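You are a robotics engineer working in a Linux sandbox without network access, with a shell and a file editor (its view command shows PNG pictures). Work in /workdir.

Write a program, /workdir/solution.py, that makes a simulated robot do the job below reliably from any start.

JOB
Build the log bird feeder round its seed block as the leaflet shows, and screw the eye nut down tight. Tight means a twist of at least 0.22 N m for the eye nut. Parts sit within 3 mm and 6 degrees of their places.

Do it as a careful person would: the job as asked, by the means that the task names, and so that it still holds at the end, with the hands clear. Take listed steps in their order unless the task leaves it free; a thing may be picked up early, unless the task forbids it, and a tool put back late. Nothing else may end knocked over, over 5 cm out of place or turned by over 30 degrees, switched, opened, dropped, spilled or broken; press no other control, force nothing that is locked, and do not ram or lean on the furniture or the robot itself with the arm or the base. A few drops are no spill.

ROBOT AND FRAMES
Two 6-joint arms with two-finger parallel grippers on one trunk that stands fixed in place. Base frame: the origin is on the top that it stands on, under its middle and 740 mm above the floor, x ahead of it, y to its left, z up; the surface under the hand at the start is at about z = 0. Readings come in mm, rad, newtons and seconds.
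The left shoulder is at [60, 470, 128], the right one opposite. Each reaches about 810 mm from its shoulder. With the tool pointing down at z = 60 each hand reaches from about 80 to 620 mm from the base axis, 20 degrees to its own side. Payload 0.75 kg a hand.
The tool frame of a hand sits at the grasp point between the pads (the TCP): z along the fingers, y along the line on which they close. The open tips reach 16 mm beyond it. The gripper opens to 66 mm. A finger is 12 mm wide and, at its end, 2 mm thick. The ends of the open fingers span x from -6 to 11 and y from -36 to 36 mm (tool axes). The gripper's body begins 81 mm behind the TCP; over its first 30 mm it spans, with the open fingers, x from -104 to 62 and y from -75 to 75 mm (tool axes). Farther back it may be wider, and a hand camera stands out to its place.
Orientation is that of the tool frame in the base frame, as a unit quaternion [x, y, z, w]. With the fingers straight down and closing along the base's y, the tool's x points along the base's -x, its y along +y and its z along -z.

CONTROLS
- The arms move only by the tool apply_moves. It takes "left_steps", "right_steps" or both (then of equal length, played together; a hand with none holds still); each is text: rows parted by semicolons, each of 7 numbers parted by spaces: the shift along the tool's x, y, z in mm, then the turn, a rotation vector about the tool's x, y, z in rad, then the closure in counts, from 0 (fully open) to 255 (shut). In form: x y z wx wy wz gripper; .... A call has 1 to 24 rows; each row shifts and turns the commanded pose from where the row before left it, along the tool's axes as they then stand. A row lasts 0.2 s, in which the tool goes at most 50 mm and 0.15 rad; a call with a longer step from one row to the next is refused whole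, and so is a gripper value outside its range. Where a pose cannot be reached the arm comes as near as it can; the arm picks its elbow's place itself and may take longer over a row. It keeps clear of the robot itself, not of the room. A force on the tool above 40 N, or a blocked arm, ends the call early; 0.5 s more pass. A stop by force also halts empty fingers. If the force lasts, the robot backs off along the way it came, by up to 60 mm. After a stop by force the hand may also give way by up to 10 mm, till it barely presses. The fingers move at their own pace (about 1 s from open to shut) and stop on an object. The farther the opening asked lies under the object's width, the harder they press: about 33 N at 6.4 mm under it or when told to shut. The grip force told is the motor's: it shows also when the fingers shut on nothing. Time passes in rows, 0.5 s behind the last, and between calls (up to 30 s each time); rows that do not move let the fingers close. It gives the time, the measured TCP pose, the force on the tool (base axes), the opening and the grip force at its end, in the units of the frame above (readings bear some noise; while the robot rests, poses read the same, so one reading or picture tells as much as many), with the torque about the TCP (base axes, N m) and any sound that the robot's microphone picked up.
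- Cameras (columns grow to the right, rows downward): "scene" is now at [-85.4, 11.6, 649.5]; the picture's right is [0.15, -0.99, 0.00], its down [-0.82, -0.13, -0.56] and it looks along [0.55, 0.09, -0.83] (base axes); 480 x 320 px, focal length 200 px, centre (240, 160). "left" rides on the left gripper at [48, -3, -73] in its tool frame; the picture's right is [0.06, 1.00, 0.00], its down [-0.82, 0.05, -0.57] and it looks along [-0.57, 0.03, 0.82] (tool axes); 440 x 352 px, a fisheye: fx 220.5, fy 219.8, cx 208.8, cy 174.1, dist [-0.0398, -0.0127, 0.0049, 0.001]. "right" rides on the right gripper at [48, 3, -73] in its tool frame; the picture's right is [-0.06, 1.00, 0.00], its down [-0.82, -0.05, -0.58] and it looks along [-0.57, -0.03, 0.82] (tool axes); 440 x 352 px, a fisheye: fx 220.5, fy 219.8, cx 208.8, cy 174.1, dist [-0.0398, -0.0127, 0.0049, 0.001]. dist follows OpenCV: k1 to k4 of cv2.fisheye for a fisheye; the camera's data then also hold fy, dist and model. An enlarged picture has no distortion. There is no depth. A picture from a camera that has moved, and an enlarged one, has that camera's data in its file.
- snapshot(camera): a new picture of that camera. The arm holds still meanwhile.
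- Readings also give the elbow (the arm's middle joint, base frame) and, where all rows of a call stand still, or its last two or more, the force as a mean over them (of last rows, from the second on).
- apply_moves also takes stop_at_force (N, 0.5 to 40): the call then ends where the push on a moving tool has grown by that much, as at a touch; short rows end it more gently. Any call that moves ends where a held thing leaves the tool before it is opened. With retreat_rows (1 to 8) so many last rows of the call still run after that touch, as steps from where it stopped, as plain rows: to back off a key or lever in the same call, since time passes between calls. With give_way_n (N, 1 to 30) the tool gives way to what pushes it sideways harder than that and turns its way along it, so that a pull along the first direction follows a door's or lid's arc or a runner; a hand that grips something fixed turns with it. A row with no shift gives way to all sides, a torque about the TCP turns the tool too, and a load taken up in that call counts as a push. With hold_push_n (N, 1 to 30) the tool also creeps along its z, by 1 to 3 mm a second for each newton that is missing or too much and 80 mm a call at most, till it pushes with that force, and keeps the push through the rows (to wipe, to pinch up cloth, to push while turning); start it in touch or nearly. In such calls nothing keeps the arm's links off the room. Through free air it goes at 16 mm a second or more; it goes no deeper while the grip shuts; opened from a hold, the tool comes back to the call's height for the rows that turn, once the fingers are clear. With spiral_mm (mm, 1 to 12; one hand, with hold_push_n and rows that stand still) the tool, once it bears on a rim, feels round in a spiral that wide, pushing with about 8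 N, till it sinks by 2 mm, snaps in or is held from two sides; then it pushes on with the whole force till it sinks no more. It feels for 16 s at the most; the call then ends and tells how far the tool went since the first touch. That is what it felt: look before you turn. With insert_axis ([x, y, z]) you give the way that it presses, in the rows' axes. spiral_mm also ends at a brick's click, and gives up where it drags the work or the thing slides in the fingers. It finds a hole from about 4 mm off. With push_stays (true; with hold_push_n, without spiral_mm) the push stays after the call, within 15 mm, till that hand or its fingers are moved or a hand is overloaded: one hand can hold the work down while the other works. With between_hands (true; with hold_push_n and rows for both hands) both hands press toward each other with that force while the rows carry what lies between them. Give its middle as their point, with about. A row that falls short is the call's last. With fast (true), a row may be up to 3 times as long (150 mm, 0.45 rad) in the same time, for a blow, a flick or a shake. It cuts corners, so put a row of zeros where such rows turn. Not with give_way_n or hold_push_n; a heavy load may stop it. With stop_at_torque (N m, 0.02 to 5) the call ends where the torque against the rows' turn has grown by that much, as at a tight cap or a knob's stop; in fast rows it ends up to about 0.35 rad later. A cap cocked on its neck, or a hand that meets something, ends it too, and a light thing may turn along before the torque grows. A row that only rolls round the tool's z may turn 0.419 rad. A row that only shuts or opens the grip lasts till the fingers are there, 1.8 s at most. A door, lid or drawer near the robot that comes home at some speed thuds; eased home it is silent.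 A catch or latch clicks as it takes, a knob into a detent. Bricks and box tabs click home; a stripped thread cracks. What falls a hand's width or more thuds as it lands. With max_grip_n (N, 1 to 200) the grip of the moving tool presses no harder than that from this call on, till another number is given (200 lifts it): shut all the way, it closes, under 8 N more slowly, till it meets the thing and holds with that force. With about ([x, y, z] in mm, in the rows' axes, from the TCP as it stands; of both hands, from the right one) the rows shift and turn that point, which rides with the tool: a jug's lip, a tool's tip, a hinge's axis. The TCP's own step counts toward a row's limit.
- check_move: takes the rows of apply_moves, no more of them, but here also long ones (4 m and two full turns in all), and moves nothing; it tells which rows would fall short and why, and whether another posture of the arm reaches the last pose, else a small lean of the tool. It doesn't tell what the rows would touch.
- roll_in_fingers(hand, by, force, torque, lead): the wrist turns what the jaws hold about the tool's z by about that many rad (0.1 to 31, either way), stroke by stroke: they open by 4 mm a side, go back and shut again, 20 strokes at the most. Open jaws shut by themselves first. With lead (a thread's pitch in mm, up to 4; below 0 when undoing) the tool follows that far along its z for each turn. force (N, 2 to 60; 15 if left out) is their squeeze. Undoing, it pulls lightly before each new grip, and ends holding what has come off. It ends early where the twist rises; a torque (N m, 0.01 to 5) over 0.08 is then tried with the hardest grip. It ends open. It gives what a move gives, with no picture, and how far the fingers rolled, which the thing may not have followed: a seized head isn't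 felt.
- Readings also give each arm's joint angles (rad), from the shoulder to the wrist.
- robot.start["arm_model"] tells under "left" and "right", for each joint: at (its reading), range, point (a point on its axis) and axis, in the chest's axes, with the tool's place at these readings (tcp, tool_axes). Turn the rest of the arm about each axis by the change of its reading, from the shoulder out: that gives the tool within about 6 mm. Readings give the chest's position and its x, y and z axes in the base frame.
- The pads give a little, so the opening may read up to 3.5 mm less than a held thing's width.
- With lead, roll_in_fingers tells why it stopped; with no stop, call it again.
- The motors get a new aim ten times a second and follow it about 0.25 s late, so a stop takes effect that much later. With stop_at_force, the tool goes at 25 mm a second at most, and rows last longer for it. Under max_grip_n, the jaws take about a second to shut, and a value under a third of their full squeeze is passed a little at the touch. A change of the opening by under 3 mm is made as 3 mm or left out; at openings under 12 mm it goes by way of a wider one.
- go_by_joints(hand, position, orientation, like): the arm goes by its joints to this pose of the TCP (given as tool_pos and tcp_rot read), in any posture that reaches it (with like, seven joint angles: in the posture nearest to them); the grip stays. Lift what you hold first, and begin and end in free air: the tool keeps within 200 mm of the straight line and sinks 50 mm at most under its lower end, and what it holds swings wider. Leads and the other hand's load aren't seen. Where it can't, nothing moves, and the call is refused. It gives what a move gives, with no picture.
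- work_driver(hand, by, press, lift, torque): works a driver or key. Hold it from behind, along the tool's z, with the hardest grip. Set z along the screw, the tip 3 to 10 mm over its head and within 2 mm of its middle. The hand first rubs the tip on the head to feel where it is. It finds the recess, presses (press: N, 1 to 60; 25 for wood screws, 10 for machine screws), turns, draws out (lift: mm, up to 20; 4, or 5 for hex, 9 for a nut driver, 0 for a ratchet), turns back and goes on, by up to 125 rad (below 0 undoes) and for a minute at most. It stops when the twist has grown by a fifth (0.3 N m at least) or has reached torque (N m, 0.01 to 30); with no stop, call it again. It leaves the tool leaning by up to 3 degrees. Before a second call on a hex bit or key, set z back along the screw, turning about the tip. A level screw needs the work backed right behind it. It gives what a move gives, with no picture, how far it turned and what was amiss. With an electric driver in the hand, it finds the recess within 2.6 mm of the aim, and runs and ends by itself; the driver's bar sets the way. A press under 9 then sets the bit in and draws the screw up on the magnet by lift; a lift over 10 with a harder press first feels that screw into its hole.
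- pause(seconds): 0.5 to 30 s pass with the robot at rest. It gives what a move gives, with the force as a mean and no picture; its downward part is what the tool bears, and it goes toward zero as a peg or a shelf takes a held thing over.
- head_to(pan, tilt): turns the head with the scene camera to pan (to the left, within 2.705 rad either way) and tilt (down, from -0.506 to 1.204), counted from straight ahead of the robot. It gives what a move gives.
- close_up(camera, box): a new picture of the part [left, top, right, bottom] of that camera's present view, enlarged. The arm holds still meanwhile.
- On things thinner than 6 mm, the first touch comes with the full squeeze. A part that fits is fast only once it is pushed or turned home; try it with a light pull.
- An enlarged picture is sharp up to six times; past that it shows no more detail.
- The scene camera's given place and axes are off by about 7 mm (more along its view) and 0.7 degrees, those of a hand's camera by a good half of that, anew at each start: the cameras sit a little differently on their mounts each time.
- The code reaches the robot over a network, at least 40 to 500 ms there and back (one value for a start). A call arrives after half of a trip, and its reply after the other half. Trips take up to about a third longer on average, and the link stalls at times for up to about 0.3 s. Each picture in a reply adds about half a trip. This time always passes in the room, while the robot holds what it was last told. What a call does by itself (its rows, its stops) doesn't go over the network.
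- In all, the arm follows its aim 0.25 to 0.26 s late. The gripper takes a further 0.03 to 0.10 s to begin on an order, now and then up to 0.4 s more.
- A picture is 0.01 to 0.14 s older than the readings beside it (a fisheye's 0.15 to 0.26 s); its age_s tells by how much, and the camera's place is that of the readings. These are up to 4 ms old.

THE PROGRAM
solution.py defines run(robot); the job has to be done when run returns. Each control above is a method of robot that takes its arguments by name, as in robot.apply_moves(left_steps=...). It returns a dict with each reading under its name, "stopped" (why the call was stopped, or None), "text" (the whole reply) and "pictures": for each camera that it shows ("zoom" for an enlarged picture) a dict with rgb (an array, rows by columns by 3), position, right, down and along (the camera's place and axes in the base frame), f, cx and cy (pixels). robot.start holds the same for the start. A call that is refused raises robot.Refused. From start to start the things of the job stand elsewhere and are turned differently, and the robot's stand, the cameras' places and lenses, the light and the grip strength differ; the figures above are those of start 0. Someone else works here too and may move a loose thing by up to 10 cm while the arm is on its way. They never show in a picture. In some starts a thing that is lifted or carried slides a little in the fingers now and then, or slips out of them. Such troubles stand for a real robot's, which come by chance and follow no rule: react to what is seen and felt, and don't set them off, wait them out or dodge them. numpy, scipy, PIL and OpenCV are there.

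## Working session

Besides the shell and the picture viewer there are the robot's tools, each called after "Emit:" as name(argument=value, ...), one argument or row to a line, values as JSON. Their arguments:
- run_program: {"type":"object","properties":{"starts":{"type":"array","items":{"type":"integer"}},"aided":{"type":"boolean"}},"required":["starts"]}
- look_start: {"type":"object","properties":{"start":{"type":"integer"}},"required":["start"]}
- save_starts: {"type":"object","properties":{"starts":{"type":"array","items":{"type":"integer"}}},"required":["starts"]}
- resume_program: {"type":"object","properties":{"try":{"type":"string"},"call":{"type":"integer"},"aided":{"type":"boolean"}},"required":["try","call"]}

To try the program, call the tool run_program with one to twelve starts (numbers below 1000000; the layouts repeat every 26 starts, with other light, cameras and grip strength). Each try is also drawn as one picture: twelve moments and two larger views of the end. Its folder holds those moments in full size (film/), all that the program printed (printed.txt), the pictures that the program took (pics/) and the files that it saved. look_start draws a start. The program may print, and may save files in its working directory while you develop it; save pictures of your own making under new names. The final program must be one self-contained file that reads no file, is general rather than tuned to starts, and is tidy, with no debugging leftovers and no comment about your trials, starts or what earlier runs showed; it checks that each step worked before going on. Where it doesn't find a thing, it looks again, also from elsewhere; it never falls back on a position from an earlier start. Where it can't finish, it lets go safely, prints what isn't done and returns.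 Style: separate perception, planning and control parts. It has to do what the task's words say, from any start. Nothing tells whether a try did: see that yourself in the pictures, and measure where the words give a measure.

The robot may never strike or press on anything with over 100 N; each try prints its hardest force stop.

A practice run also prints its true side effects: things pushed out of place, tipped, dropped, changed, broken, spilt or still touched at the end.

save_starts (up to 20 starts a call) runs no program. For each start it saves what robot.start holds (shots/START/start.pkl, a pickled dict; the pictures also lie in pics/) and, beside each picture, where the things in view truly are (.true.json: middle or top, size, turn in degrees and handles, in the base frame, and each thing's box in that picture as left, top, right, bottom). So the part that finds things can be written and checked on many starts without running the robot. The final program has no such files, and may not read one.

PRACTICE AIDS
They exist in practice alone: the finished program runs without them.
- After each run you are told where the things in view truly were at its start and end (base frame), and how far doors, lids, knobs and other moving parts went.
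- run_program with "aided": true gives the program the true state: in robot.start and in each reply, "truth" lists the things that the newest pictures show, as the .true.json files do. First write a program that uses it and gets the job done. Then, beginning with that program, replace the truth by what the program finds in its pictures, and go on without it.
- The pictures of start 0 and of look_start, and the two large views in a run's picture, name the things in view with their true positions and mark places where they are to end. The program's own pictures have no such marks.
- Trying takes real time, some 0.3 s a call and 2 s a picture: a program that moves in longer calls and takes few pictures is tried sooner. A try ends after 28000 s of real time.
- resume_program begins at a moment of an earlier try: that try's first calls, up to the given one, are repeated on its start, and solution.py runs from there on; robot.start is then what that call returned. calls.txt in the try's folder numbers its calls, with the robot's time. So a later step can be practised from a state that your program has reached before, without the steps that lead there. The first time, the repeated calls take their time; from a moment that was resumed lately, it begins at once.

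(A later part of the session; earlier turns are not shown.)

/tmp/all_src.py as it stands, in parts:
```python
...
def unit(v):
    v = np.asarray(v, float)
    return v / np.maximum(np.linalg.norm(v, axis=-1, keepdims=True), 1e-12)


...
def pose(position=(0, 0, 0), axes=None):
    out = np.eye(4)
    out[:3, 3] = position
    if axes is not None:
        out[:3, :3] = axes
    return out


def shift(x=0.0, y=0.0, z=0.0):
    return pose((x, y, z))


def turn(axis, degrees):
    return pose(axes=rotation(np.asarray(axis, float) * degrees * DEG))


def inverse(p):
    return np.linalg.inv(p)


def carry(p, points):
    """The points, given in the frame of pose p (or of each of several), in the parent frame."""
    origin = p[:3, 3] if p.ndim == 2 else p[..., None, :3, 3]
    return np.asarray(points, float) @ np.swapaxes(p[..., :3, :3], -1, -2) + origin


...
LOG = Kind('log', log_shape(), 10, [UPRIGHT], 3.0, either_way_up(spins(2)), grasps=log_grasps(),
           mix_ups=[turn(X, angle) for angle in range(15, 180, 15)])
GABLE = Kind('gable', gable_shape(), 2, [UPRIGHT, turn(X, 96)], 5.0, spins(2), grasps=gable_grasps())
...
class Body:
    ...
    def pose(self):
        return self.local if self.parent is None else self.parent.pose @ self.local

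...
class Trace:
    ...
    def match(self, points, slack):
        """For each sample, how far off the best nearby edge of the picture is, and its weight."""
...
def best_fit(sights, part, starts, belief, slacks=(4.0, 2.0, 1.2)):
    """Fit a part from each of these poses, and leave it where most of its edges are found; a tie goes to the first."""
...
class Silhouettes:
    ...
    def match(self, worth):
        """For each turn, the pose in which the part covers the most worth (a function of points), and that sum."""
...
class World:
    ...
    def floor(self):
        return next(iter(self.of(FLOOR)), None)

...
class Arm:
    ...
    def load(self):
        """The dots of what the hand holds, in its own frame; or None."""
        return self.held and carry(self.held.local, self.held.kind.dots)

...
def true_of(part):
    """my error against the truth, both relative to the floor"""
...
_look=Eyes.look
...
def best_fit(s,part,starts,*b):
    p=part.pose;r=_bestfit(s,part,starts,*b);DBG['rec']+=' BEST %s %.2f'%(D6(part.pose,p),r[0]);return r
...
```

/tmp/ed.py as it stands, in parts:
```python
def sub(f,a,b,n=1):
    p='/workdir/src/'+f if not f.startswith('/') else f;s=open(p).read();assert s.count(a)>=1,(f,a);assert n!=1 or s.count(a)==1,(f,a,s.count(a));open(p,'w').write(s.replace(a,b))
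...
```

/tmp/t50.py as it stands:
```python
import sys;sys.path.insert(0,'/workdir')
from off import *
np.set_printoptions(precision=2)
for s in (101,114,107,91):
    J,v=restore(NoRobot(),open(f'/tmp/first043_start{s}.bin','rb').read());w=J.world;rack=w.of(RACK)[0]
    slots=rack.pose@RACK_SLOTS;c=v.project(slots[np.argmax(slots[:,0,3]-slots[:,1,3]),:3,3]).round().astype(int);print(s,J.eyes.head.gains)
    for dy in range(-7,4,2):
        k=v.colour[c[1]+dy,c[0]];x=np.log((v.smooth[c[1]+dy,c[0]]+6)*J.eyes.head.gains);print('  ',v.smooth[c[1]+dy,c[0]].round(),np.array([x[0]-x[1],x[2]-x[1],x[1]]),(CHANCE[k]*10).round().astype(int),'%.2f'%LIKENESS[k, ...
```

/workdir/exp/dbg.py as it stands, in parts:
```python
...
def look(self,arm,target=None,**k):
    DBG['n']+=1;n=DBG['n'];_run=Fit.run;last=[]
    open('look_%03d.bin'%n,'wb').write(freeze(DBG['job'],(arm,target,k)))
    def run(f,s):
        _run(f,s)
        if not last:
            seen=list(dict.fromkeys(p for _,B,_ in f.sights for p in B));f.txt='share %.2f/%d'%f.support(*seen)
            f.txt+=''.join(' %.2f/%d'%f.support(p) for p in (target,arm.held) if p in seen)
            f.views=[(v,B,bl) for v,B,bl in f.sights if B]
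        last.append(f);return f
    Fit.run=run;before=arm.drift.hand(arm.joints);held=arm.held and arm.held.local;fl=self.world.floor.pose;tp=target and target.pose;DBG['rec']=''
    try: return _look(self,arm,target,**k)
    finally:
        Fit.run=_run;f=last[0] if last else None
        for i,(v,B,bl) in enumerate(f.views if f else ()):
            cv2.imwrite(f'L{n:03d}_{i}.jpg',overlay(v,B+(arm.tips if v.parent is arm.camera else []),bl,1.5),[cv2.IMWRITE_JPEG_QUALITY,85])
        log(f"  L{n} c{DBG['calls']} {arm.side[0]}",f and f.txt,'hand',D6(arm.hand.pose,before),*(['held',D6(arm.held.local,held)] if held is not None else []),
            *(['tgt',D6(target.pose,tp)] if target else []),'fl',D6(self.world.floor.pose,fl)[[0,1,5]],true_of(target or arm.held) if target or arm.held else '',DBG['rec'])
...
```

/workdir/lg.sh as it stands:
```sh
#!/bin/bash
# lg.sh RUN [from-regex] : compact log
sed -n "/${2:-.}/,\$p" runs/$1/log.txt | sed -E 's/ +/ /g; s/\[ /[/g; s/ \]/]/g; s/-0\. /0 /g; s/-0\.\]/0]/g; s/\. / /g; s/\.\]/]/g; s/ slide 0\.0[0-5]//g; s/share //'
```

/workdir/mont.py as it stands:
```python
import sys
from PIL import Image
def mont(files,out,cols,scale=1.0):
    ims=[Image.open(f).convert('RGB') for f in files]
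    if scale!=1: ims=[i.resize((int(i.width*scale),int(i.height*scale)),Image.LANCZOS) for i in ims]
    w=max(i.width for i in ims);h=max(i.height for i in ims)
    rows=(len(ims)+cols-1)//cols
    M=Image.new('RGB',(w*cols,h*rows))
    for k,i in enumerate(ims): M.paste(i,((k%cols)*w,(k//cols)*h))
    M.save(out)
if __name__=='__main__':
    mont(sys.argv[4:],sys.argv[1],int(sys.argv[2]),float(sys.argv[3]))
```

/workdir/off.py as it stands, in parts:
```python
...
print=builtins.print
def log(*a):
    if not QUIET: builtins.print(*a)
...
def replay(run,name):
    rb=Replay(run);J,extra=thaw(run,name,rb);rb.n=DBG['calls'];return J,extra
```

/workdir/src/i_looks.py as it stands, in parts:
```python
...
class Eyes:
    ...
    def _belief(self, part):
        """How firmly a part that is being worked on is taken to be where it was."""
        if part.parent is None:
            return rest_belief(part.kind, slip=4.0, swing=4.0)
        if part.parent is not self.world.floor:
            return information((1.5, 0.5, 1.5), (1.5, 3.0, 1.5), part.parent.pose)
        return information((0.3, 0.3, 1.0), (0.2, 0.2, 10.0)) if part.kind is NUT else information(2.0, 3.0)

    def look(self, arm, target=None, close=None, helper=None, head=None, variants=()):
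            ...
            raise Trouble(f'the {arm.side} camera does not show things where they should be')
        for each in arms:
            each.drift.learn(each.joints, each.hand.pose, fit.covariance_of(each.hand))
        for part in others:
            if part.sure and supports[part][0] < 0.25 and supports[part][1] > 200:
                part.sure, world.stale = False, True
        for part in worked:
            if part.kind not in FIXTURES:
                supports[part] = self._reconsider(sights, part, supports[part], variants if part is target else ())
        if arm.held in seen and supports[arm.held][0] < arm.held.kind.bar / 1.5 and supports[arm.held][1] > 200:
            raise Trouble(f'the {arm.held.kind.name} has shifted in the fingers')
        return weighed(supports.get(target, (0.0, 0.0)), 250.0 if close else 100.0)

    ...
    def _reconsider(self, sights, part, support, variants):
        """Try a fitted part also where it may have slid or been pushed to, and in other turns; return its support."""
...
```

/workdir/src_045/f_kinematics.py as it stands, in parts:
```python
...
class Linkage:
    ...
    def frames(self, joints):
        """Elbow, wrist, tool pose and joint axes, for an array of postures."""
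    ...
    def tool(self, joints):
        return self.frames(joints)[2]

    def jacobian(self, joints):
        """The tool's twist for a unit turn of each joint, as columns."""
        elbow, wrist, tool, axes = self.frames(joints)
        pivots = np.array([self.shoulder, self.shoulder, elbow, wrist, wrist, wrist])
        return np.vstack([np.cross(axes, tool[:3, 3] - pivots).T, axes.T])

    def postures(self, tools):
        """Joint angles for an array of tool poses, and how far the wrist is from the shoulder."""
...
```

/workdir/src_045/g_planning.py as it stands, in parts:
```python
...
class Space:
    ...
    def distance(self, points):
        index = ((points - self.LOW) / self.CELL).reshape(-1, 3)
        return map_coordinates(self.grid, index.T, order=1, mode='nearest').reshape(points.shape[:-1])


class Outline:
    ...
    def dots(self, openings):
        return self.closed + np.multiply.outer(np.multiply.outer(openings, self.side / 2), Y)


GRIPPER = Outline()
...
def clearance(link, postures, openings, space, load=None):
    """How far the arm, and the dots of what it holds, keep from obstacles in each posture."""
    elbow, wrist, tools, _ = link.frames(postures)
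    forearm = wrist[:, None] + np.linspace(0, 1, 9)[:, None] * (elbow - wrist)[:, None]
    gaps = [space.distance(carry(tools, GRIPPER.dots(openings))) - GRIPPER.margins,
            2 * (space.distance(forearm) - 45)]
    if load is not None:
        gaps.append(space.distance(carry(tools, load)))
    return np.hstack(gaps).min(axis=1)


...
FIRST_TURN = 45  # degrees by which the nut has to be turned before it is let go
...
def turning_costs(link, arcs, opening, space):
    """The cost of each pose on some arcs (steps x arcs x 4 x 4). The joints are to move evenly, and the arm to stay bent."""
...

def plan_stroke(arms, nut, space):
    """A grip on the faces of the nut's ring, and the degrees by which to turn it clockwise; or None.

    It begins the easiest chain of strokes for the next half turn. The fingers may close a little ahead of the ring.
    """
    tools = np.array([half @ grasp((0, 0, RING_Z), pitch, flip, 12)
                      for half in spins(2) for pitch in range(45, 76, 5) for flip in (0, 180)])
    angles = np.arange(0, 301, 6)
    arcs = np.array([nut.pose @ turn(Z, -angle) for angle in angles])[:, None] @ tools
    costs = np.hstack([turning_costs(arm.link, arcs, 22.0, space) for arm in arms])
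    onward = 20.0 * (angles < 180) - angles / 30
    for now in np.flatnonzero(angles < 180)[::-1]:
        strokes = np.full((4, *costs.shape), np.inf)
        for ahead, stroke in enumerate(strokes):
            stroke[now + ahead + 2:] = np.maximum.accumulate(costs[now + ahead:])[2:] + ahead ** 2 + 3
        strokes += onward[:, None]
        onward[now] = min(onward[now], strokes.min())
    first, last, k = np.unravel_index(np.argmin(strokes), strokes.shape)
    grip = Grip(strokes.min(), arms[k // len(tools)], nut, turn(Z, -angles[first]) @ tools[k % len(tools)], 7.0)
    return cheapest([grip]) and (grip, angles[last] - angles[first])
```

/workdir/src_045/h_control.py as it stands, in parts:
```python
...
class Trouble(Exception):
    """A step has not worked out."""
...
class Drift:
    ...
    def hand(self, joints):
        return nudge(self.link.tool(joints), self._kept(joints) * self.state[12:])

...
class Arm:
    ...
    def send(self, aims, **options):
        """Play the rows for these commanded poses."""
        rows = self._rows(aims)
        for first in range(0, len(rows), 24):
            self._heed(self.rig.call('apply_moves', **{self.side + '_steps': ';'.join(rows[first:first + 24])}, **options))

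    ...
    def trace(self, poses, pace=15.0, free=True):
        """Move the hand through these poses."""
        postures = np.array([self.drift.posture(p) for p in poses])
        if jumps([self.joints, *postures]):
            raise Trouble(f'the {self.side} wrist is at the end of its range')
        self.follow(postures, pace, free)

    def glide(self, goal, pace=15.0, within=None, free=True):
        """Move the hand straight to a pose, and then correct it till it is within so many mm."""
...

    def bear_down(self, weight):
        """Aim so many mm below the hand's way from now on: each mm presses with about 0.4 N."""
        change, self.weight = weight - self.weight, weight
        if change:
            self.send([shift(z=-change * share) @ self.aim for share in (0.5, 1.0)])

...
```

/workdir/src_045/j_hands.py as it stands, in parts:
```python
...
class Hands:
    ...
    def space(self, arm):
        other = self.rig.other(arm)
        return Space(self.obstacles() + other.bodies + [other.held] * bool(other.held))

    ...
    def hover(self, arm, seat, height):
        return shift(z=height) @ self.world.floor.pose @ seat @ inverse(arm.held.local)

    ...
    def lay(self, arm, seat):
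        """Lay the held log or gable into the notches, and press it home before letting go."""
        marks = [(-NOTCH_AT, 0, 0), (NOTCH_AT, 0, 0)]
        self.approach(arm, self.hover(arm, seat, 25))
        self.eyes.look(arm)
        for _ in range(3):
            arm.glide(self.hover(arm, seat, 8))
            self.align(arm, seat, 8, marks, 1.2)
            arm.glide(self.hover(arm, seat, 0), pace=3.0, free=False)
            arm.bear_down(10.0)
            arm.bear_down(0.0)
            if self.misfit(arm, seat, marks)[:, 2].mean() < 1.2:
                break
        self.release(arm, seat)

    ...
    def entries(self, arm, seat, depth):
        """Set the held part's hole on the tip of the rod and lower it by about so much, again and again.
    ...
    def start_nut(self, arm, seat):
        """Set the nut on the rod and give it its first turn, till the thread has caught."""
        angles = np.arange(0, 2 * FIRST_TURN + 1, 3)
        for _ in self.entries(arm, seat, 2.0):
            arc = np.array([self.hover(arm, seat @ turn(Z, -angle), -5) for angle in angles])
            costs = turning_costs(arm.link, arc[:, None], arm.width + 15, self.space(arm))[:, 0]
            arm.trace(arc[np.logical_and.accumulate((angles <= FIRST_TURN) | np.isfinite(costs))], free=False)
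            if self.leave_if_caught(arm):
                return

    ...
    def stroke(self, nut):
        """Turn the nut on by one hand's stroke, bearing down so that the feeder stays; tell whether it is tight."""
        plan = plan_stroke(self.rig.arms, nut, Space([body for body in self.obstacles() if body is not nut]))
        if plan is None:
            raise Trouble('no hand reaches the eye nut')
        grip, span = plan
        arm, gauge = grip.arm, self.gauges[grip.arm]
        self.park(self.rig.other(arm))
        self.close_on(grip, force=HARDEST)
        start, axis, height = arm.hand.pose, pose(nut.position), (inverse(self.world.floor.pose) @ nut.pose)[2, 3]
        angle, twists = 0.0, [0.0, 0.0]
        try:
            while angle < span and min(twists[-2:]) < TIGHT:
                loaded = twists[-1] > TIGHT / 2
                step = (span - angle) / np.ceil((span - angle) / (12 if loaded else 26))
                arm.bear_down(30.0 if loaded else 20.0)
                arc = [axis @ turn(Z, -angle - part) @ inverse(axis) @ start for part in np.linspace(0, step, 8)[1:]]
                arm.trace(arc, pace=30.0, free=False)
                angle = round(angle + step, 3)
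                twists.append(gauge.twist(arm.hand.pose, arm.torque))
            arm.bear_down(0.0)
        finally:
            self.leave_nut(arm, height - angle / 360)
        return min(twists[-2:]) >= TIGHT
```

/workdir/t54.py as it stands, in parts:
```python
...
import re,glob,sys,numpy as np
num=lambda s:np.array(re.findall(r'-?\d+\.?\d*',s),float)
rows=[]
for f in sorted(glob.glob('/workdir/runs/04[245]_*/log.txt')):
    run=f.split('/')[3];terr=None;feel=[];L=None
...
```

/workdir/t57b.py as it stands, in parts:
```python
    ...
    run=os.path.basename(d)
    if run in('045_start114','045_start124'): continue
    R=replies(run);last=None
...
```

```bash
cd /workdir; cat /tmp/ed.py; cat > /tmp/e1.py <<'E'
import sys;sys.path.insert(0,'/tmp')
from ed import *
# upper arm
sub('f_kinematics.py','''    def jacobian(self, joints):''','''    def limbs(self, joints):
        """Dots along the upper arm, which is cranked before the elbow, and along the forearm."""
        elbow, wrist, _, axes = self.frames(joints)
        span, (crank, _, length) = elbow - self.shoulder, self.UPPER
        upper = (length * span - crank * np.cross(axes[..., 1, :], span)) * length / (self.UPPER @ self.UPPER)
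        shares = np.linspace(0, 1, 9)[:, None]
        return self.shoulder + shares[4:] * upper[:, None], wrist[:, None] + shares * (elbow - wrist)[:, None]

    def jacobian(self, joints):''')
sub('g_planning.py','''    elbow, wrist, tools, _ = link.frames(postures)
    forearm = wrist[:, None] + np.linspace(0, 1, 9)[:, None] * (elbow - wrist)[:, None]
    gaps = [space.distance(carry(tools, GRIPPER.dots(openings))) - GRIPPER.margins,
            2 * (space.distance(forearm) - 45)]
''','''    tools, (upper_arm, forearm) = link.tool(postures), link.limbs(postures)
    gaps = [space.distance(carry(tools, GRIPPER.dots(openings))) - GRIPPER.margins,
            2 * (space.distance(upper_arm) - 44), 2 * (space.distance(forearm) - 45)]
''')
# press
sub('h_control.py','''    def bear_down(self, weight):''','''    def press(self, depth):
        """Aim so many mm lower for a moment. The aim also leans toward the shoulder, for the arm slides outward as it yields."""
        aim, way = self.aim, -Z - 0.18 * unit((self.hand.position - self.link.shoulder) * (1, 1, 0))
        for shares in ((0.5, 1.0), (0.5, 0.0)):
            self.send([shift(*way * depth * share) @ aim for share in shares])

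    def bear_down(self, weight):''')
sub('j_hands.py','''            arm.bear_down(10.0)
            arm.bear_down(0.0)
''','''            arm.press(10.0)
''')
# reach guard
sub('h_control.py','''            raise Trouble(f'the {self.side} wrist is at the end of its range')
''','''            raise Trouble(f'the {self.side} wrist is at the end of its range')
        if self.link.postures(np.array(poses))[1].max() > 606:
            raise Trouble(f'the {self.side} arm does not reach so far')
''')
sub('j_hands.py','''        angles = np.arange(0, 2 * FIRST_TURN + 1, 3)
        for _ in self.entries(arm, seat, 2.0):
            arc = np.array([self.hover(arm, seat @ turn(Z, -angle), -5) for angle in angles])
            costs = turning_costs(arm.link, arc[:, None], arm.width + 15, self.space(arm))[:, 0]
            arm.trace(arc[np.logical_and.accumulate((angles <= FIRST_TURN) | np.isfinite(costs))], free=False)
''','''        for _ in self.entries(arm, seat, 2.0):
            start, axis = self.hover(arm, seat, -5), self.world.floor.pose
            span = free_turn(arm.link, start, axis, FIRST_TURN, 2 * FIRST_TURN, self.space(arm))
            arm.trace(clockwise(start, axis, np.linspace(0, span, 30)), free=False)
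''')
sub('j_hands.py','''        angle, twists = 0.0, [0.0, 0.0]
''','''        span, angle, twists = free_turn(arm.link, start, axis, 9, span, self.space(arm)), 0.0, [0.0, 0.0]
''')
sub('j_hands.py','''                arc = [axis @ turn(Z, -angle - part) @ inverse(axis) @ start for part in np.linspace(0, step, 8)[1:]]
                arm.trace(arc, pace=30.0, free=False)
''','''                arm.trace(clockwise(start, axis, angle + np.linspace(0, step, 8)[1:]), pace=30.0, free=False)
''')
sub('g_planning.py','''def plan_stroke(arms, nut, space):''','''def clockwise(start, axis, angles):
    """A pose turned clockwise by each of these angles, about the z of another pose."""
    return np.array([axis @ turn(Z, -angle) @ inverse(axis) @ start for angle in angles])


def free_turn(link, start, axis, least, most, space):
    """By how many degrees, between two bounds, a hand that holds the nut can turn it from where it is."""
    angles = np.arange(0, most + 1, 3)
    costs = turning_costs(link, clockwise(start, axis, angles)[:, None], 22.0, space)[:, 0]
    return angles[np.logical_and.accumulate((angles <= least) | np.isfinite(costs))][-1]


def plan_stroke(arms, nut, space):''')
E
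python3 /tmp/e1.py; ./lg.sh 045_start123 'L27 ' | head -34 | cut -c1-230
```

```text
def sub(f,a,b,n=1):
    p='/workdir/src/'+f if not f.startswith('/') else f;s=open(p).read();assert s.count(a)>=1,(f,a);assert n!=1 or s.count(a)==1,(f,a,s.count(a));open(p,'w').write(s.replace(a,b))
def cut(f,a,b,new):
    p='/workdir/src/'+f if not f.startswith('/') else f;s=open(p).read();i=s.index(a);j=s.index(b,i);open(p,'w').write(s[:i]+new+s[j:])
 L27 c133 r 0.71/1933 0.72/565 hand [-1 0.1 -1.3 0.2 -0.2 0.2] held [0.3 -0.2 -0.6 0.3 -0.3 0.2] fl [-0.2 0.3 0] Terr [0.6 -0.8 1.1] yaw 1 tilt 0/0
 L28 c135 r 0.67/1802 0.53/576 hand [0.1 -0.2 0.6 0.1 0 0] held [-0.7 0 -1.1 0.1 -2.5 0] fl [-0.4 -0.4 0.2] Terr [0 -1.4 0.9] yaw 1 tilt 3/0
 misfit align [[0.8, -1.5, 1.9], [0.4, -1.5, 5.9]]
 L29 c140 r 0.68/1834 0.57/590 hand [-0.4 0 -0.4 0 0 0] held [-2.8 0 -1.8 0.1 2 0.2] fl [0.6 0 0] Terr [0.7 -5.4 -0.3] yaw -0 tilt 2/2 slide 0.06[0 0.2 4.2 0 0 0] BEST [0.1 -0.5 -0.3 0.9 0.3 0] 0.58
 misfit align [[-0.6, -3.5, 7.5], [-0.8, -3.4, 4.0]]
 L30 c144 r 0.67/1926 0.58/581 hand [0.1 -0.2 -0.2 0 0 0] held [0.6 0 0.5 0.1 -0.2 0.1] fl [-0.6 0.1 0] Terr [0.2 -4.6 0.7] yaw -0 tilt 0/0
 misfit align [[0.9, 0.4, 9.5], [0.6, 0.3, 9.8]]
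 misfit lay [[2.8, 2.1, 4.4], [1.9, 2.0, 2.6]]
 L31 c149 r 0.65/1862 0.55/595 hand [0.2 0.1 1.1 0.1 -0.1 0] held [-1.2 0 -0.6 0.1 -0.2 0.3] fl [-0.1 -0.2 0.1] Terr [0.5 -6 -0.4] yaw -0 tilt 1/1 slide 0.06[-2.1 12.2 -3.7 11.8 2 0] BEST [0 -0.1 -0.1 0 0.1 0] 0.54
 misfit align [[-0.7, -0.9, 4.5], [-1.3, -1.1, 4.7]]
 L32 c151 r 0.69/1907 0.59/594 hand [-0.1 -0.1 -0.6 0 0 0] held [0.2 0 0.1 0 -0.5 0] fl [0.1 0.1 -0.1] Terr [0.9 -5.3 0.6] yaw 0 tilt 1/1
 misfit align [[-0.8, -0.4, 6.2], [-0.4, -0.3, 7.1]]
 misfit lay [[1.4, 1.7, 4.6], [0.6, 1.6, 3.3]]
 L33 c156 r 0.68/1900 0.58/595 hand [0.1 0 -0.2 0 0 0] held [-0.1 0 0 0 -0.4 0] fl [-0.1 0 0] Terr [0.3 -5.2 0.5] yaw -0 tilt 1/1
 misfit align [[0.8, -0.2, 7.1], [0.8, -0.2, 7.9]]
 misfit lay [[2.5, 0.3, 3.6], [1.5, 0.1, 2.6]]
 L34 c162 r 0.71/2279 0.73/467 hand [-0.2 0.3 -0.1 0 0 0.1] tgt [0.5 -1.1 1.6 4.2 -1 -1.3] fl [0.6 0.1 -0.3] Terr [0.3 -7 -1.4] yaw 0 tilt 4/10
 judged log True 0.73 [-1 0.4 1.6 -1.7 -3.9 -1] SEAT Terr [0.5 -6 -3] yaw 1 tilt 0/10
CP 162 stage 12 try 1 t 263 real 389
take log cost 2.9 right [557.1 -370.6 26.2 -89.1 0 0.7] [556.2 -401.2 33.6 97.5 -31.4 167.4] w 22.0
 L35 c165 r 0.92/1297 0.97/419 hand [-0.2 0.7 0.7 0 0 -0.1] tgt [-0.4 0.3 -0.2 0.6 -0.3 -0.3] fl [0 0 0] Terr [2.2 0.5 -0.9] yaw 0 tilt 1/0
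 grip right 20.7 19.2
 L36 c171 r 0.70/2090 0.69/613 hand [-0.2 0.4 -0.3 0.1 -0.1 0.1] held [0.5 0.3 -1.2 0 -0.3 0.5] fl [0.1 0 0.2] Terr [0.2 -0.4 -0.7] yaw -0 tilt 1/1
 L37 c173 r 0.68/2062 0.59/608 hand [0 -0.3 -0.2 0 0 0] held [0 0 0 0.1 0.1 0.1] fl [-0.1 0 0.2] Terr [-0.6 -0.4 -0.4] yaw -0 tilt 0/1
 misfit align [[1.0, 0.7, 9.7], [0.7, 0.6, 9.4]]
 L38 c175 r 0.67/2046 0.63/608 hand [-0.1 -0.1 -0.6 0 0.1 0] held [0.2 -0.1 -0.2 0.3 0.2 0.1] fl [0.1 0.1 0] Terr [-0.2 -0.2 0] yaw 0 tilt 1/1
 misfit align [[0.2, -0.1, 7.2], [0.3, -0.1, 6.8]]
 misfit lay [[1.6, 1.5, -0.6], [1.1, 1.5, -1.1]]
 L39 c181 r 0.77/2505 0.76/428 hand [-0.3 0 0.1 0 -0.1 0] tgt [1.3 1.6 -1 1.3 -0.3 -0.1] fl [0.3 0.5 -0.1] Terr [-0.5 -0.1 -1.1] yaw 0 tilt 1/0
 judged log True 0.76 [0.8 -1.1 -1.1 -0.5 -1.2 0] SEAT Terr [-1.4 -1.1 0] yaw 0 tilt 0/0
CP 181 stage 11 try 1 t 294 real 419
take log cost 3.8 right [511.4 -218.7 26.1 90.2 0.1 -0.9] [511.4 -250.2 34.7 -89.2 31.9 -178.9] w 22.0
 L40 c185 r 0.78/2569 0.92/383 hand [-0.2 0.3 -0.4 0 0.2 0.2] tgt [-0.3 0.4 0 0 -0.2 0.5] fl [0.1 0.3 0.1] Terr [-0.2 0.5 -0.8] yaw 0 tilt 1/0
 grip right 20.9 19.4
```

```bash
cd /workdir; R=runs/045_start123; python3 mont.py m.png 2 1 $R/L027_0.jpg $R/L028_0.jpg $R/L029_0.jpg $R/L034_0.jpg
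```

```text
(no output)
```

View /workdir/m.png

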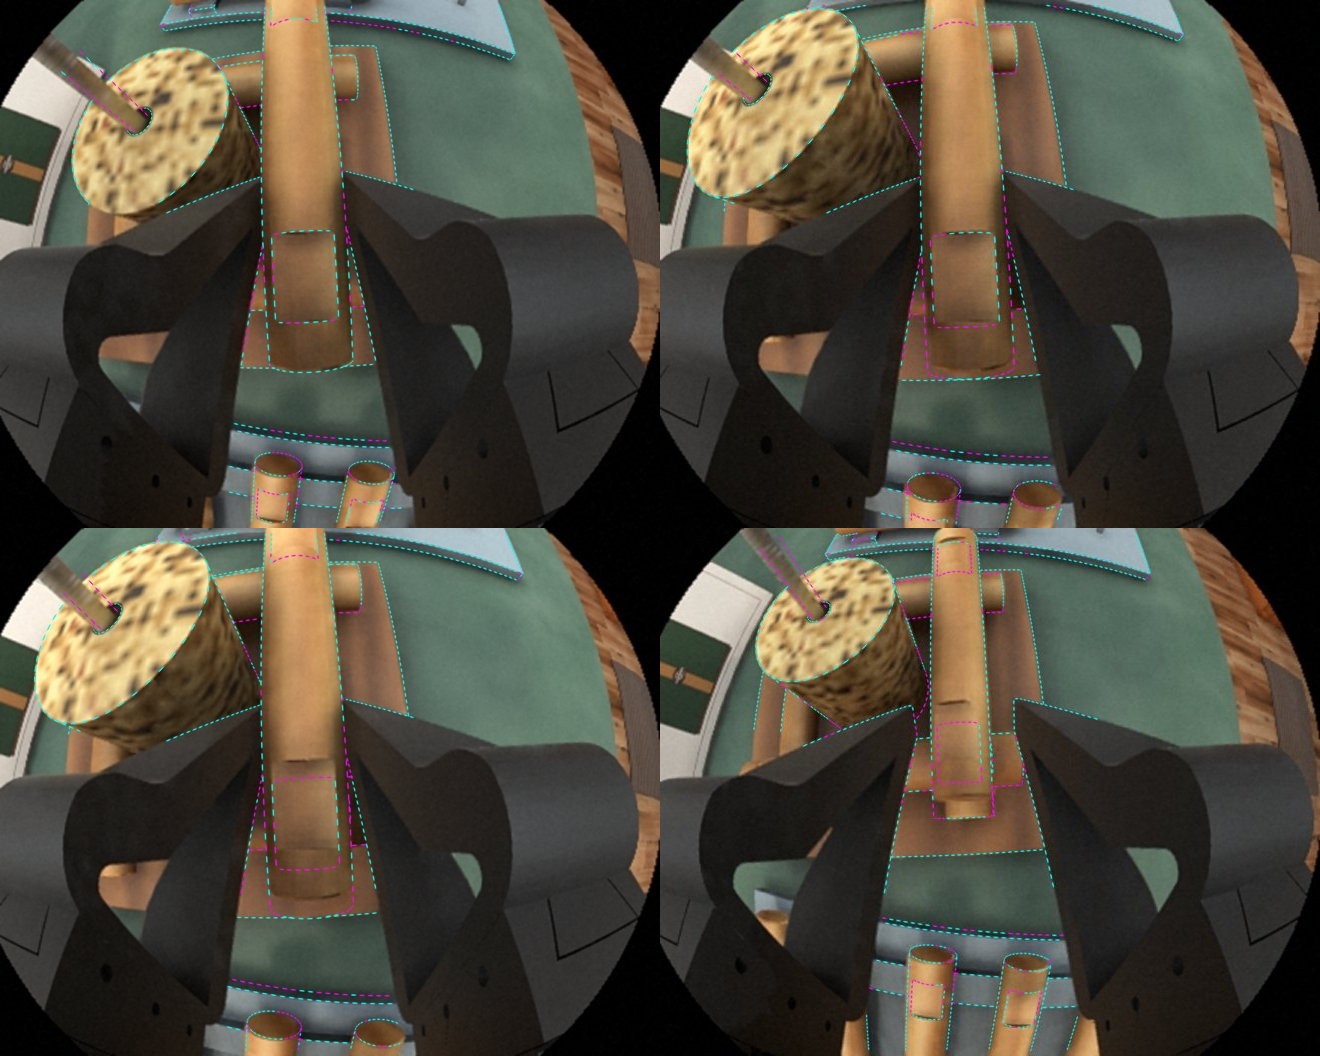

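```bash
cd /workdir; cat t50.py; cat t51.py; sed -n 1,60p src/d_search.py | head -5; grep -n "def rest_belief" -A12 src/d_search.py; grep -n "class World" -A75 src/d_search.py
```

```text
"""replay looks; store results: t50.py OUT RUN:step ..."""
from off import *
import re,off
out={}
for a in sys.argv[2:]:
    run,first,step=a.split(':')
    names=sorted(glob.glob(f'/workdir/runs/{run}/look_*.bin'))
    for f in names[int(first)::int(step)]:
        name=os.path.basename(f)[:-4]
        J,(arm,target,k)=replay(run,name);DBG['rec']=''
        try: r=off._look(J.eyes,arm,target,**k)
        except Trouble as e: r=str(e)
        fl=J.world.floor.pose
        out[run,name]=(r,inverse(fl)@arm.hand.pose,target and (target.kind.name,inverse(arm.hand.pose)@target.pose),arm.held and (arm.held.kind.name,inverse(fl)@arm.held.pose))
pickle.dump(out,open(sys.argv[1],'wb'))
from dev import *
A,B=(pickle.load(open(f,'rb')) for f in sys.argv[1:3]);D=[]
for k in A:
    a,b=A[k],B[k];d=[apart(a[1],b[1])]+[apart(x[1],y[1]) for x,y in zip(a[2:],b[2:]) if x]
    m=np.max(d,axis=0);D.append(m)
    if m[0]>0.5 or m[1]>1.5 or isinstance(a[0],str) or isinstance(b[0],str) or abs(a[0]-b[0])>0.05: print(k,a[0],b[0],a[2] and a[2][0],a[3] and a[3][0],np.round(d,1).tolist())
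print(len(D),np.percentile(D,[50,90],axis=0))
# ======================================================================================
# Perception: finding the parts
# ======================================================================================

def find_table(view):
26:def rest_belief(kind, height=None, slip=6.0, swing=8.0):
27-    """The information about a part that lies somewhere near here, on a level top."""
28-    wobble = kind.wobble
29-    return information((slip, slip, height or min(0.05 + wobble / 2, 2.0)), (wobble, wobble, swing))
30-
31-
32-def levelling(kind, poses):
33-    """The rotation vector that takes a part in a pose (or in each of several) to the nearest of its ways to lie."""
34-    ups = kind.lyings[np.argmax(poses[..., 2, :3] @ kind.lyings[:, 2, :3].T, axis=-1), 2, :3]
35-    return np.cross(np.einsum('...ij,...j->...i', poses[..., :3, :3], ups), Z)
36-
37-
38-def levelled(kind, where):
258:class World:
259-    """What is known of the things on the table. It is stale when something is not where it was."""
260-
261-    def __init__(self):
262-        self.table, self.room, self.parts, self.stale = None, None, [], False
263-        self.last_seen, self.searches = {}, 0
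264-
265-    def of(self, *kinds):
266-        return [part for part in self.parts if part.kind in kinds]
267-
268-    def loose(self, *kinds):
269-        """The parts that still lie about."""
270-        return [part for part in self.of(*kinds or KINDS) if part.parent is None and part.kind not in FIXTURES]
271-
272-    def lacks(self, kind):
273-        return len(self.of(kind)) < kind.count
274-
275-    @property
276-    def floor(self):
277-        return next(iter(self.of(FLOOR)), None)
278-
279-    def feeder(self):
280-        """The floor, and the parts that sit on it."""
281-        return [self.floor] + [part for part in self.parts if part.parent is self.floor]
282-
283-    def on_seat(self, kind, seat):
284-        return [part for part in self.of(kind) if part.parent is self.floor and apart(part.local, seat)[0] < 14]
285-
286-    def open_steps(self):
287-        """The steps that have empty seats: each a kind of part and those seats."""
288-        steps = [(kind, [seat for seat in seats if not self.on_seat(kind, seat)]) for kind, seats in STEPS]
289-        return [step for step in steps if step[1]]
290-
291-    def doubt_top(self):
292-        """Cast doubt on the parts of the last step that has been begun."""
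293-        layers = [[part for seat in seats for part in self.on_seat(kind, seat)] for kind, seats in STEPS]
294-        for part in next((layer for layer in layers[::-1] if layer), ()):
295-            part.sure = False
296-
297-    def forget(self, part):
298-        self.last_seen[part.kind] = part.middle
299-        self.parts.remove(part)
300-
301-    def discover(self, view, kinds, blockers, bars):
302-        """Add and return the lacking parts of these kinds that the view shows; the bars are ever lower shares of outline.
303-
304-        Bits of other things look like the nut, so it comes last and has to meet the first bar.
305-        """
306-        count = len(self.parts)
307-        rounds = [(bar, [kind for kind in kinds if kind is not NUT]) for bar in bars] + [(bars[0], [NUT] * (NUT in kinds))]
308-        for bar, sought in rounds:
309-            lacking = [kind for kind in sought if self.lacks(kind)]
310-            self.searches += 1
311-            search = lacking and Search(view, self.table, [*self.parts, *blockers], self.searches)
312-            for kind in lacking:
313-                while self.lacks(kind):
314-                    part, support = search.find(kind)
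315-                    if support < bar:
316-                        break
317-                    search.add(part)
318-                    self.parts.append(part)
319-        return self.parts[count:]
320-
321-
```

```bash
cd /workdir; cat > /tmp/e2.py <<'E'
import sys;sys.path.insert(0,'/tmp')
from ed import *
sub('i_looks.py','''                supports[part] = self._reconsider(sights, part, supports[part], variants if part is target else ())
''','''                if part.kind in (LOG, GABLE) and part.parent:
                    starts = [part.parent.pose @ fit.belief[part] @ shift(x=along) for along in (0, -3, 3, -6, 6)]
                    supports[part] = best_fit(sights, part, [*starts, part.pose], self._belief(part), (2.0, 1.2))
                supports[part] = self._reconsider(sights, part, supports[part], variants if part is target else ())
''')
E
python3 /tmp/e2.py; cat > t60.py <<'E'
"""replay looks at held / laid logs and gables; print along-axis error. t60.py OUT"""
import os;os.environ['QUIET']='1'
from off import *
import re,off
num=lambda s:np.array(re.findall(r'-?\d+\.?\d*',s),float)
todo=[];rs=np.random.default_rng(0)
for f in sorted(glob.glob('/workdir/runs/04[245]_*/log.txt')):
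    run=f.split('/')[3];kind=None;held=False
    if run in('045_start114','045_start124'): continue
    for l in open(f):
        if l.startswith('take'): kind=l.split()[1];held=False
        if l.startswith('  grip'): held=True
        if l.startswith('check'): kind=l.split()[1];held=True
        m=re.match(r'  L(\d+) .*Terr \[(.*?)\]',l)
        if m and held and kind in('log','gable') and (np.abs(num(m[2])[:2]).max()>3.3 or rs.uniform()<0.12): todo.append((run,int(m[1])))
out={};print(len(todo))
for run,n in todo[int(sys.argv[2])::int(sys.argv[3])]:
    try: J,(arm,target,k)=replay(run,'look_%03d'%n)
    except Exception: continue
    p=target or arm.held
    if p is None or p.parent is None: continue
    try: r=off._look(J.eyes,arm,target,**k)
    except Trouble as e: r=None
    except Exception as e: print(run,n,repr(e));continue
    t=true_of(p)
    if 'Terr' in t: out[run,n]=(p.kind.name,'held' if p.parent is not J.world.floor else 'laid',r,p.pose[:3,:3].T@num(t.split('[')[1].split(']')[0]))
pickle.dump(out,open(sys.argv[1],'wb'))
E
(SRC=src_045 timeout 570 python3 t60.py /tmp/old.pkl 0 1 &  timeout 570 python3 t60.py /tmp/new.pkl 0 1; wait)
```

```text
196
196
```

```bash
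cd /workdir; cat > t61.py <<'E'
import pickle,sys,numpy as np
A,B=(pickle.load(open(f,'rb')) for f in sys.argv[1:3]);np.set_printoptions(precision=1,suppress=True)
for k in A:
    if k in B and (np.abs(A[k][3]-B[k][3]).max()>0.9 or abs(B[k][3][0])>3): print(k,*A[k][:2],A[k][3],B[k][3])
for w in ('held','laid'):
    for D in (A,B):
        E=np.array([D[k][3] for k in A if k in B and A[k][1]==w and np.abs(A[k][3]).max()<12]);print(w,len(E),np.sqrt((E**2).mean(0)).round(2).tolist(),np.median(np.abs(E),axis=0).round(2).tolist())
E
python3 t61.py /tmp/old.pkl /tmp/new.pkl
```

```text
('042_start101', 44) log held [-4.7 -1.2  0.6] [-4.7 -1.2  0.6]
('042_start101', 45) log held [-5.1 -0.6  1. ] [-5.1 -0.6  0.9]
('042_start101', 46) log held [-4.4 -0.8  2. ] [-4.4 -0.8  2. ]
('042_start80', 57) log laid [3.6 1.1 1. ] [ 0.2  1.  -0.4]
('042_start80', 70) log held [10.8 -0.3  0.7] [ 6.7 -0.2  0.4]
('042_start86', 76) gable held [-3.5 -0.8  0.3] [-3.5 -0.9  0.3]
('042_start86', 78) gable held [-4.1 -2.1  0.1] [-4.1 -2.1  0.1]
('042_start86', 79) gable laid [-4.5 -1.4  0.4] [-2.7 -1.5 -0. ]
('044_start104', 53) log held [-3.8  0.7 -1.4] [-0.7  0.9 -0.2]
('044_start107', 34) log held [3.8 1.3 0.2] [-0.5  1.3 -0.4]
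('044_start107', 35) log held [4.6 1.2 0.7] [-0.3  1.3  0.1]
('044_start107', 36) log held [4.4 1.2 1.1] [-0.8  1.2  0.5]
('044_start107', 37) log held [4.3 1.2 1. ] [-0.9  1.2  0.4]
('044_start107', 38) log laid [5.2 0.8 0.8] [-0.4  0.8 -0.6]
('044_start110', 76) log held [ 4.5 -1.4  1.4] [ 4.5 -1.4  1.4]
('044_start110', 77) log held [ 4.2 -1.1  1.7] [ 4.2 -1.1  1.7]
('044_start110', 78) log held [ 4.8 -1.5  0.8] [ 4.8 -1.4  0.8]
('044_start110', 79) log laid [ 3.8 -0.5  1.2] [ 3.9 -0.5  1.2]
('045_start122', 59) log held [-0.9  0.7  1.4] [-2.   0.7  1. ]
('045_start122', 65) log laid [ 3.9 -0.8  1.3] [ 3.  -0.9 -0.3]
('045_start122', 94) log held [-3.5  0.2 -1.9] [-3.5  0.2 -1.9]
('045_start122', 95) log held [-3.9  0.7 -0.7] [-3.9  0.7 -0.7]
('045_start122', 96) log held [-3.8  1.  -1.6] [-3.8  1.  -1.6]
('045_start122', 97) log laid [-4.4  0.4 -1.3] [-4.4  0.3 -1.2]
('045_start123', 29) log held [ 5.4 -0.2 -0.1] [ 1.  -0.2 -0.1]
('045_start123', 30) log held [ 4.6 -0.6  0.7] [ 0.8 -0.5  0.7]
('045_start123', 31) log held [ 6.  -0.5 -0.4] [ 0.6 -0.5 -0.6]
('045_start123', 32) log held [ 5.4 -0.   0.5] [ 0.3 -0.1  0.3]
('045_start123', 33) log held [ 5.2 -0.6  0.4] [ 0.3 -0.6  0.5]
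('045_start123', 34) log laid [ 7.  -0.7 -0.9] [ 0.7 -0.9 -2.7]
('045_start123', 95) gable held [-4.3  4.5  1.7] [-4.3  4.4  1.7]
('045_start123', 96) gable held [-3.2  6.1  1.1] [-3.2  6.1  1.1]
('045_start123', 97) gable held [-4.1  5.9  2.6] [-4.1  5.9  2.6]
('045_start123', 98) gable held [-3.1  5.3  2.3] [-3.1  5.3  2.3]
('045_start123', 99) gable held [-4.   5.4  2.2] [-4.   5.4  2.2]
('045_start123', 100) gable held [-3.6  5.1  2.3] [-3.6  5.1  2.3]
('045_start123', 101) gable laid [-3.2  2.6 -0.1] [-3.   2.5 -0.7]
('045_start123', 103) gable laid [-1.9  0.3  1.3] [-1.9  0.2  2.5]
('045_start123', 107) gable held [-3.7  5.1  0.7] [-3.7  5.1  0.7]
('045_start123', 111) gable held [-4.1  6.1  0.4] [-4.1  6.1  0.4]
('045_start123', 112) gable held [-3.4  6.4  0.5] [-3.4  6.4  0.5]
('045_start123', 113) gable laid [-3.7  3.5  0.6] [-3.4  3.4  0.4]
('045_start123', 124) gable held [-3.2  1.5  2.5] [-3.2  1.5  2.5]
('045_start123', 131) gable laid [  2.5  39.2 112.8] [  6.9  30.6 114.5]
('045_start123', 133) gable laid [ -5.  -89.4  -6.2] [ -5.  -89.3  -6.5]
held 151 [2.32, 1.85, 1.22] [0.9, 0.79, 0.6]
held 151 [1.86, 1.84, 1.21] [0.82, 0.8, 0.57]
laid 38 [2.4, 1.01, 1.02] [1.11, 0.51, 0.58]
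laid 38 [1.69, 1.0, 1.05] [0.97, 0.5, 0.47]
```

```bash
cd /workdir; python3 mont.py m.png 2 1 runs/042_start101/L045_0.jpg runs/044_start110/L078_0.jpg runs/045_start122/L096_0.jpg runs/045_start122/L097_0.jpg; ./lg.sh 045_start122 'L94 ' | head -10 | cut -c1-200;  ./lg.sh 044_start110 'L75 ' | head -14 | cut -c1-200; ./lg.sh 042_start101 'L43 ' | head -14 | cut -c1-200
```

```text
 L94 c476 l 0.51/2954 0.53/605 hand [-0.3 -0.5 -1.1 0 -0.2 0.1] held [0 0 0 0 -0.1 0] fl [0 0 -0.2] Terr [-3.5 -0.2 1.9] yaw 1 tilt 179/179 slide 0.11[-0.5 -2.4 -11.5 0.1 -11.8 2.4] BEST [0 0 0 0 0 0]
 misfit align [[-0.7, -1.4, 7.8], [-0.7, -0.9, 8.1]]
 L95 c478 l 0.53/2975 0.50/605 hand [-0.1 0 0 -0.1 -0.1 0] held [0.1 0 0 -0.1 0.1 0] fl [-0.2 0.9 0.2] Terr [-3.9 -0.7 0.7] yaw 1 tilt 180/179 slide 0.12[-14.6 -3.7 -18.2 -0.2 41.2 -8.2] BEST [0 0 0 0
 misfit align [[0.8, -0.4, 7.7], [0.9, -0.9, 7.8]]
 L96 c483 l 0.54/2950 0.54/605 hand [-0.4 -0.2 0.1 0 0 0] held [-0.1 0 0.1 0.1 0 0] fl [0.3 -0.5 0] Terr [-3.8 -1.1 1.6] yaw 1 tilt 179/179 slide 0.10[-0.5 -2.4 -11.5 0.2 -11.8 2.4] BEST [0 0 0 0 0 0]
 misfit align [[-0.0, 0.8, 8.5], [-0.0, 1.2, 8.7]]
 misfit lay [[0.1, -2.0, 0.8], [0.1, -2.3, 1.1]]
 L97 c489 l 0.55/3425 0.54/472 hand [-0.2 0.8 -0.4 0.1 -0.1 0] tgt [0.8 -1.2 1.2 -1.6 -1.1 0.1] fl [0.3 -0.9 0] Terr [-4.4 -0.4 1.2] yaw 1 tilt 178/180
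 judged log True 0.54 [0.4 0.4 1.1 1.1 -1.6 0] SEAT Terr [-4.8 0 0] yaw 1 tilt 179/180
CP 489 stage 5 try 1 t 913 real 1236
 L75 c386 l 0.59/2878 0.54/555 hand [-0.1 -0.3 -0.2 0 -0.1 0] held [0 0 0 0.2 0.1 -0.1] fl [-0.2 -0.1 0] Terr [-2.9 0.7 1.1] yaw -0 tilt 1/179 slide 0.06[-3.6 -1.7 -12.2 -1.5 -11.7 2.1] BEST [0 0 0 -0
 misfit align [[-0.4, -1.0, 7.2], [-0.4, -0.9, 6.9]]
 misfit lay [[1.4, -0.6, 1.4], [1.4, -0.3, 1.1]]
 L76 c391 l 0.60/2840 0.53/559 hand [-0.1 0 -0.4 -0.1 -0.1 0] held [0 0 -0.6 0.2 -0.7 -0.1] fl [0.8 -0.5 -0.3] Terr [-4.3 1.9 1.3] yaw 0 tilt 1/180 slide 0.08[-3.7 -1.6 -12.2 -1.5 -11.7 2] BEST [0 0 0
 misfit align [[-1.7, 0.5, 9.0], [-1.8, -0.0, 7.7]]
 L77 c394 l 0.62/2853 0.51/559 hand [-0.2 -0.2 -0.3 0 -0.1 0] held [0 0 0 0 0 0] fl [0.1 0.1 -0.1] Terr [-4.1 1.6 1.8] yaw 1 tilt 0/179 slide 0.08[-3.9 -1.5 -12.2 -1.5 -11.7 2] BEST [0 0 0 0 0 0] 0.51
 misfit align [[-0.5, -1.0, 8.8], [-0.5, -1.1, 8.7]]
 L78 c397 l 0.60/2816 0.52/558 hand [0.1 0 0 0 -0.1 0] held [-0.1 0 0.2 0.1 -0.1 -0.1] fl [-0.2 0 0.1] Terr [-4.6 2 0.8] yaw 1 tilt 0/179 slide 0.07[-3.9 -1.5 -12.2 -1.6 -11.7 1.9] BEST [0 0 0 -0.1 0 
 misfit align [[-0.1, 0.3, 7.8], [-0.0, 0.5, 7.7]]
 misfit lay [[-0.0, -1.0, -0.1], [-0.0, -1.1, -0.9]]
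 L79 c403 l 0.60/3354 0.53/459 hand [-0.6 0.6 0.5 -0.1 0 -0.1] tgt [-1.1 0 1.1 -1.9 -1 0.5] fl [-0.5 0.7 0.5] Terr [-3.7 1 1] yaw 0 tilt 2/180 slide 0.07[6 0 0 0 0 0] BEST [0 0 0.1 -0.7 0.1 0] 0.54
 judged log True 0.54 [0.7 -0.1 1 1.3 -1.8 0.1] SEAT Terr [-3.5 1.7 0] yaw -0 tilt 0/180
CP 403 stage 5 try 1 t 697 real 956
take gable cost 1.1 left [440.9 234.9 26.2 1.4 0.3 -0.1] [421.7 234.5 55 1.5 -29.7 179.9] w 12.0
 L43 c244 r 0.67/1845 0.69/403 hand [-0.1 0.3 0.2 -0.1 0 0] held [-1.1 -0.1 -2 0.3 0.6 0.1] fl [0.2 0.1 0.1] Terr [0.4 -2.9 0.5] yaw 0 tilt 1/0 slide 0.06[0.1 10.9 -6.6 -12 0.1 -0.1] BEST [0 -0.1 0.3 
 misfit align [[1.4, -3.0, 10.9], [1.3, -3.0, 12.0]]
 L44 c248 r 0.65/1778 0.68/401 hand [0.1 -0.5 -0.4 -0.1 0 -0.1] held [-0.9 0 -0.8 0 -0.2 0.1] fl [-0.3 0.2 0.3] Terr [1.2 -4.7 0.6] yaw -0 tilt 0/1
 misfit align [[-0.1, -1.7, 8.1], [0.4, -1.7, 7.2]]
 L45 c257 r 0.65/1763 0.68/400 hand [-0.1 0.2 -0.2 0 0 0] held [0.6 0.1 -1.8 0.1 3.4 0.4] fl [0.4 -0.5 0] Terr [0.6 -5.2 0.7] yaw -0 tilt 4/1 slide 0.07[0.2 21.1 -2.3 0 0 0] BEST [0 0 0.6 0.5 0.2 0] 0
 misfit align [[-0.7, -0.1, 4.0], [-0.2, -0.3, 9.4]]
 L46 c261 r 0.66/1803 0.71/396 hand [0.2 -0.4 0.3 -0.1 0 0] held [0.4 0 0 0.1 0.2 0] fl [-0.5 0.4 0] Terr [0.8 -4.4 2] yaw -1 tilt 0/3
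 misfit align [[0.8, -0.5, 8.0], [0.9, -0.5, 8.1]]
 misfit lay [[1.6, -2.3, -0.8], [2.3, -2.3, -0.4]]
 L47 c267 r 0.70/2216 0.75/309 hand [-0.1 -0.3 -0.2 0.1 0.1 0] tgt [0.8 1 0.6 -1.9 -0.1 0.1] fl [0.8 1.1 0.2] Terr [0.9 -0.5 0.6] yaw 1 tilt 2/0
 judged log True 0.75 [-0.3 0 0.6 -0.1 1.9 -0.1] SEAT Terr [1 -0.2 0] yaw 1 tilt 0/0
CP 267 stage 11 try 1 t 472 real 866
take log cost 2.7 right [510.7 -297.2 26.2 89.9 -0.6 -1.2] [511.8 -327.9 33.4 84.4 -32.2 -169.6] w 22.0
 L48 c270 r 0.77/1880 0.95/416 hand [0.1 -0.7 -0.6 0.1 -0.1 0] tgt [0 0.3 0 0.5 0.2 -0.7] fl [0 0 0] Terr [3 0.7 2] yaw 0 tilt 2/0
```

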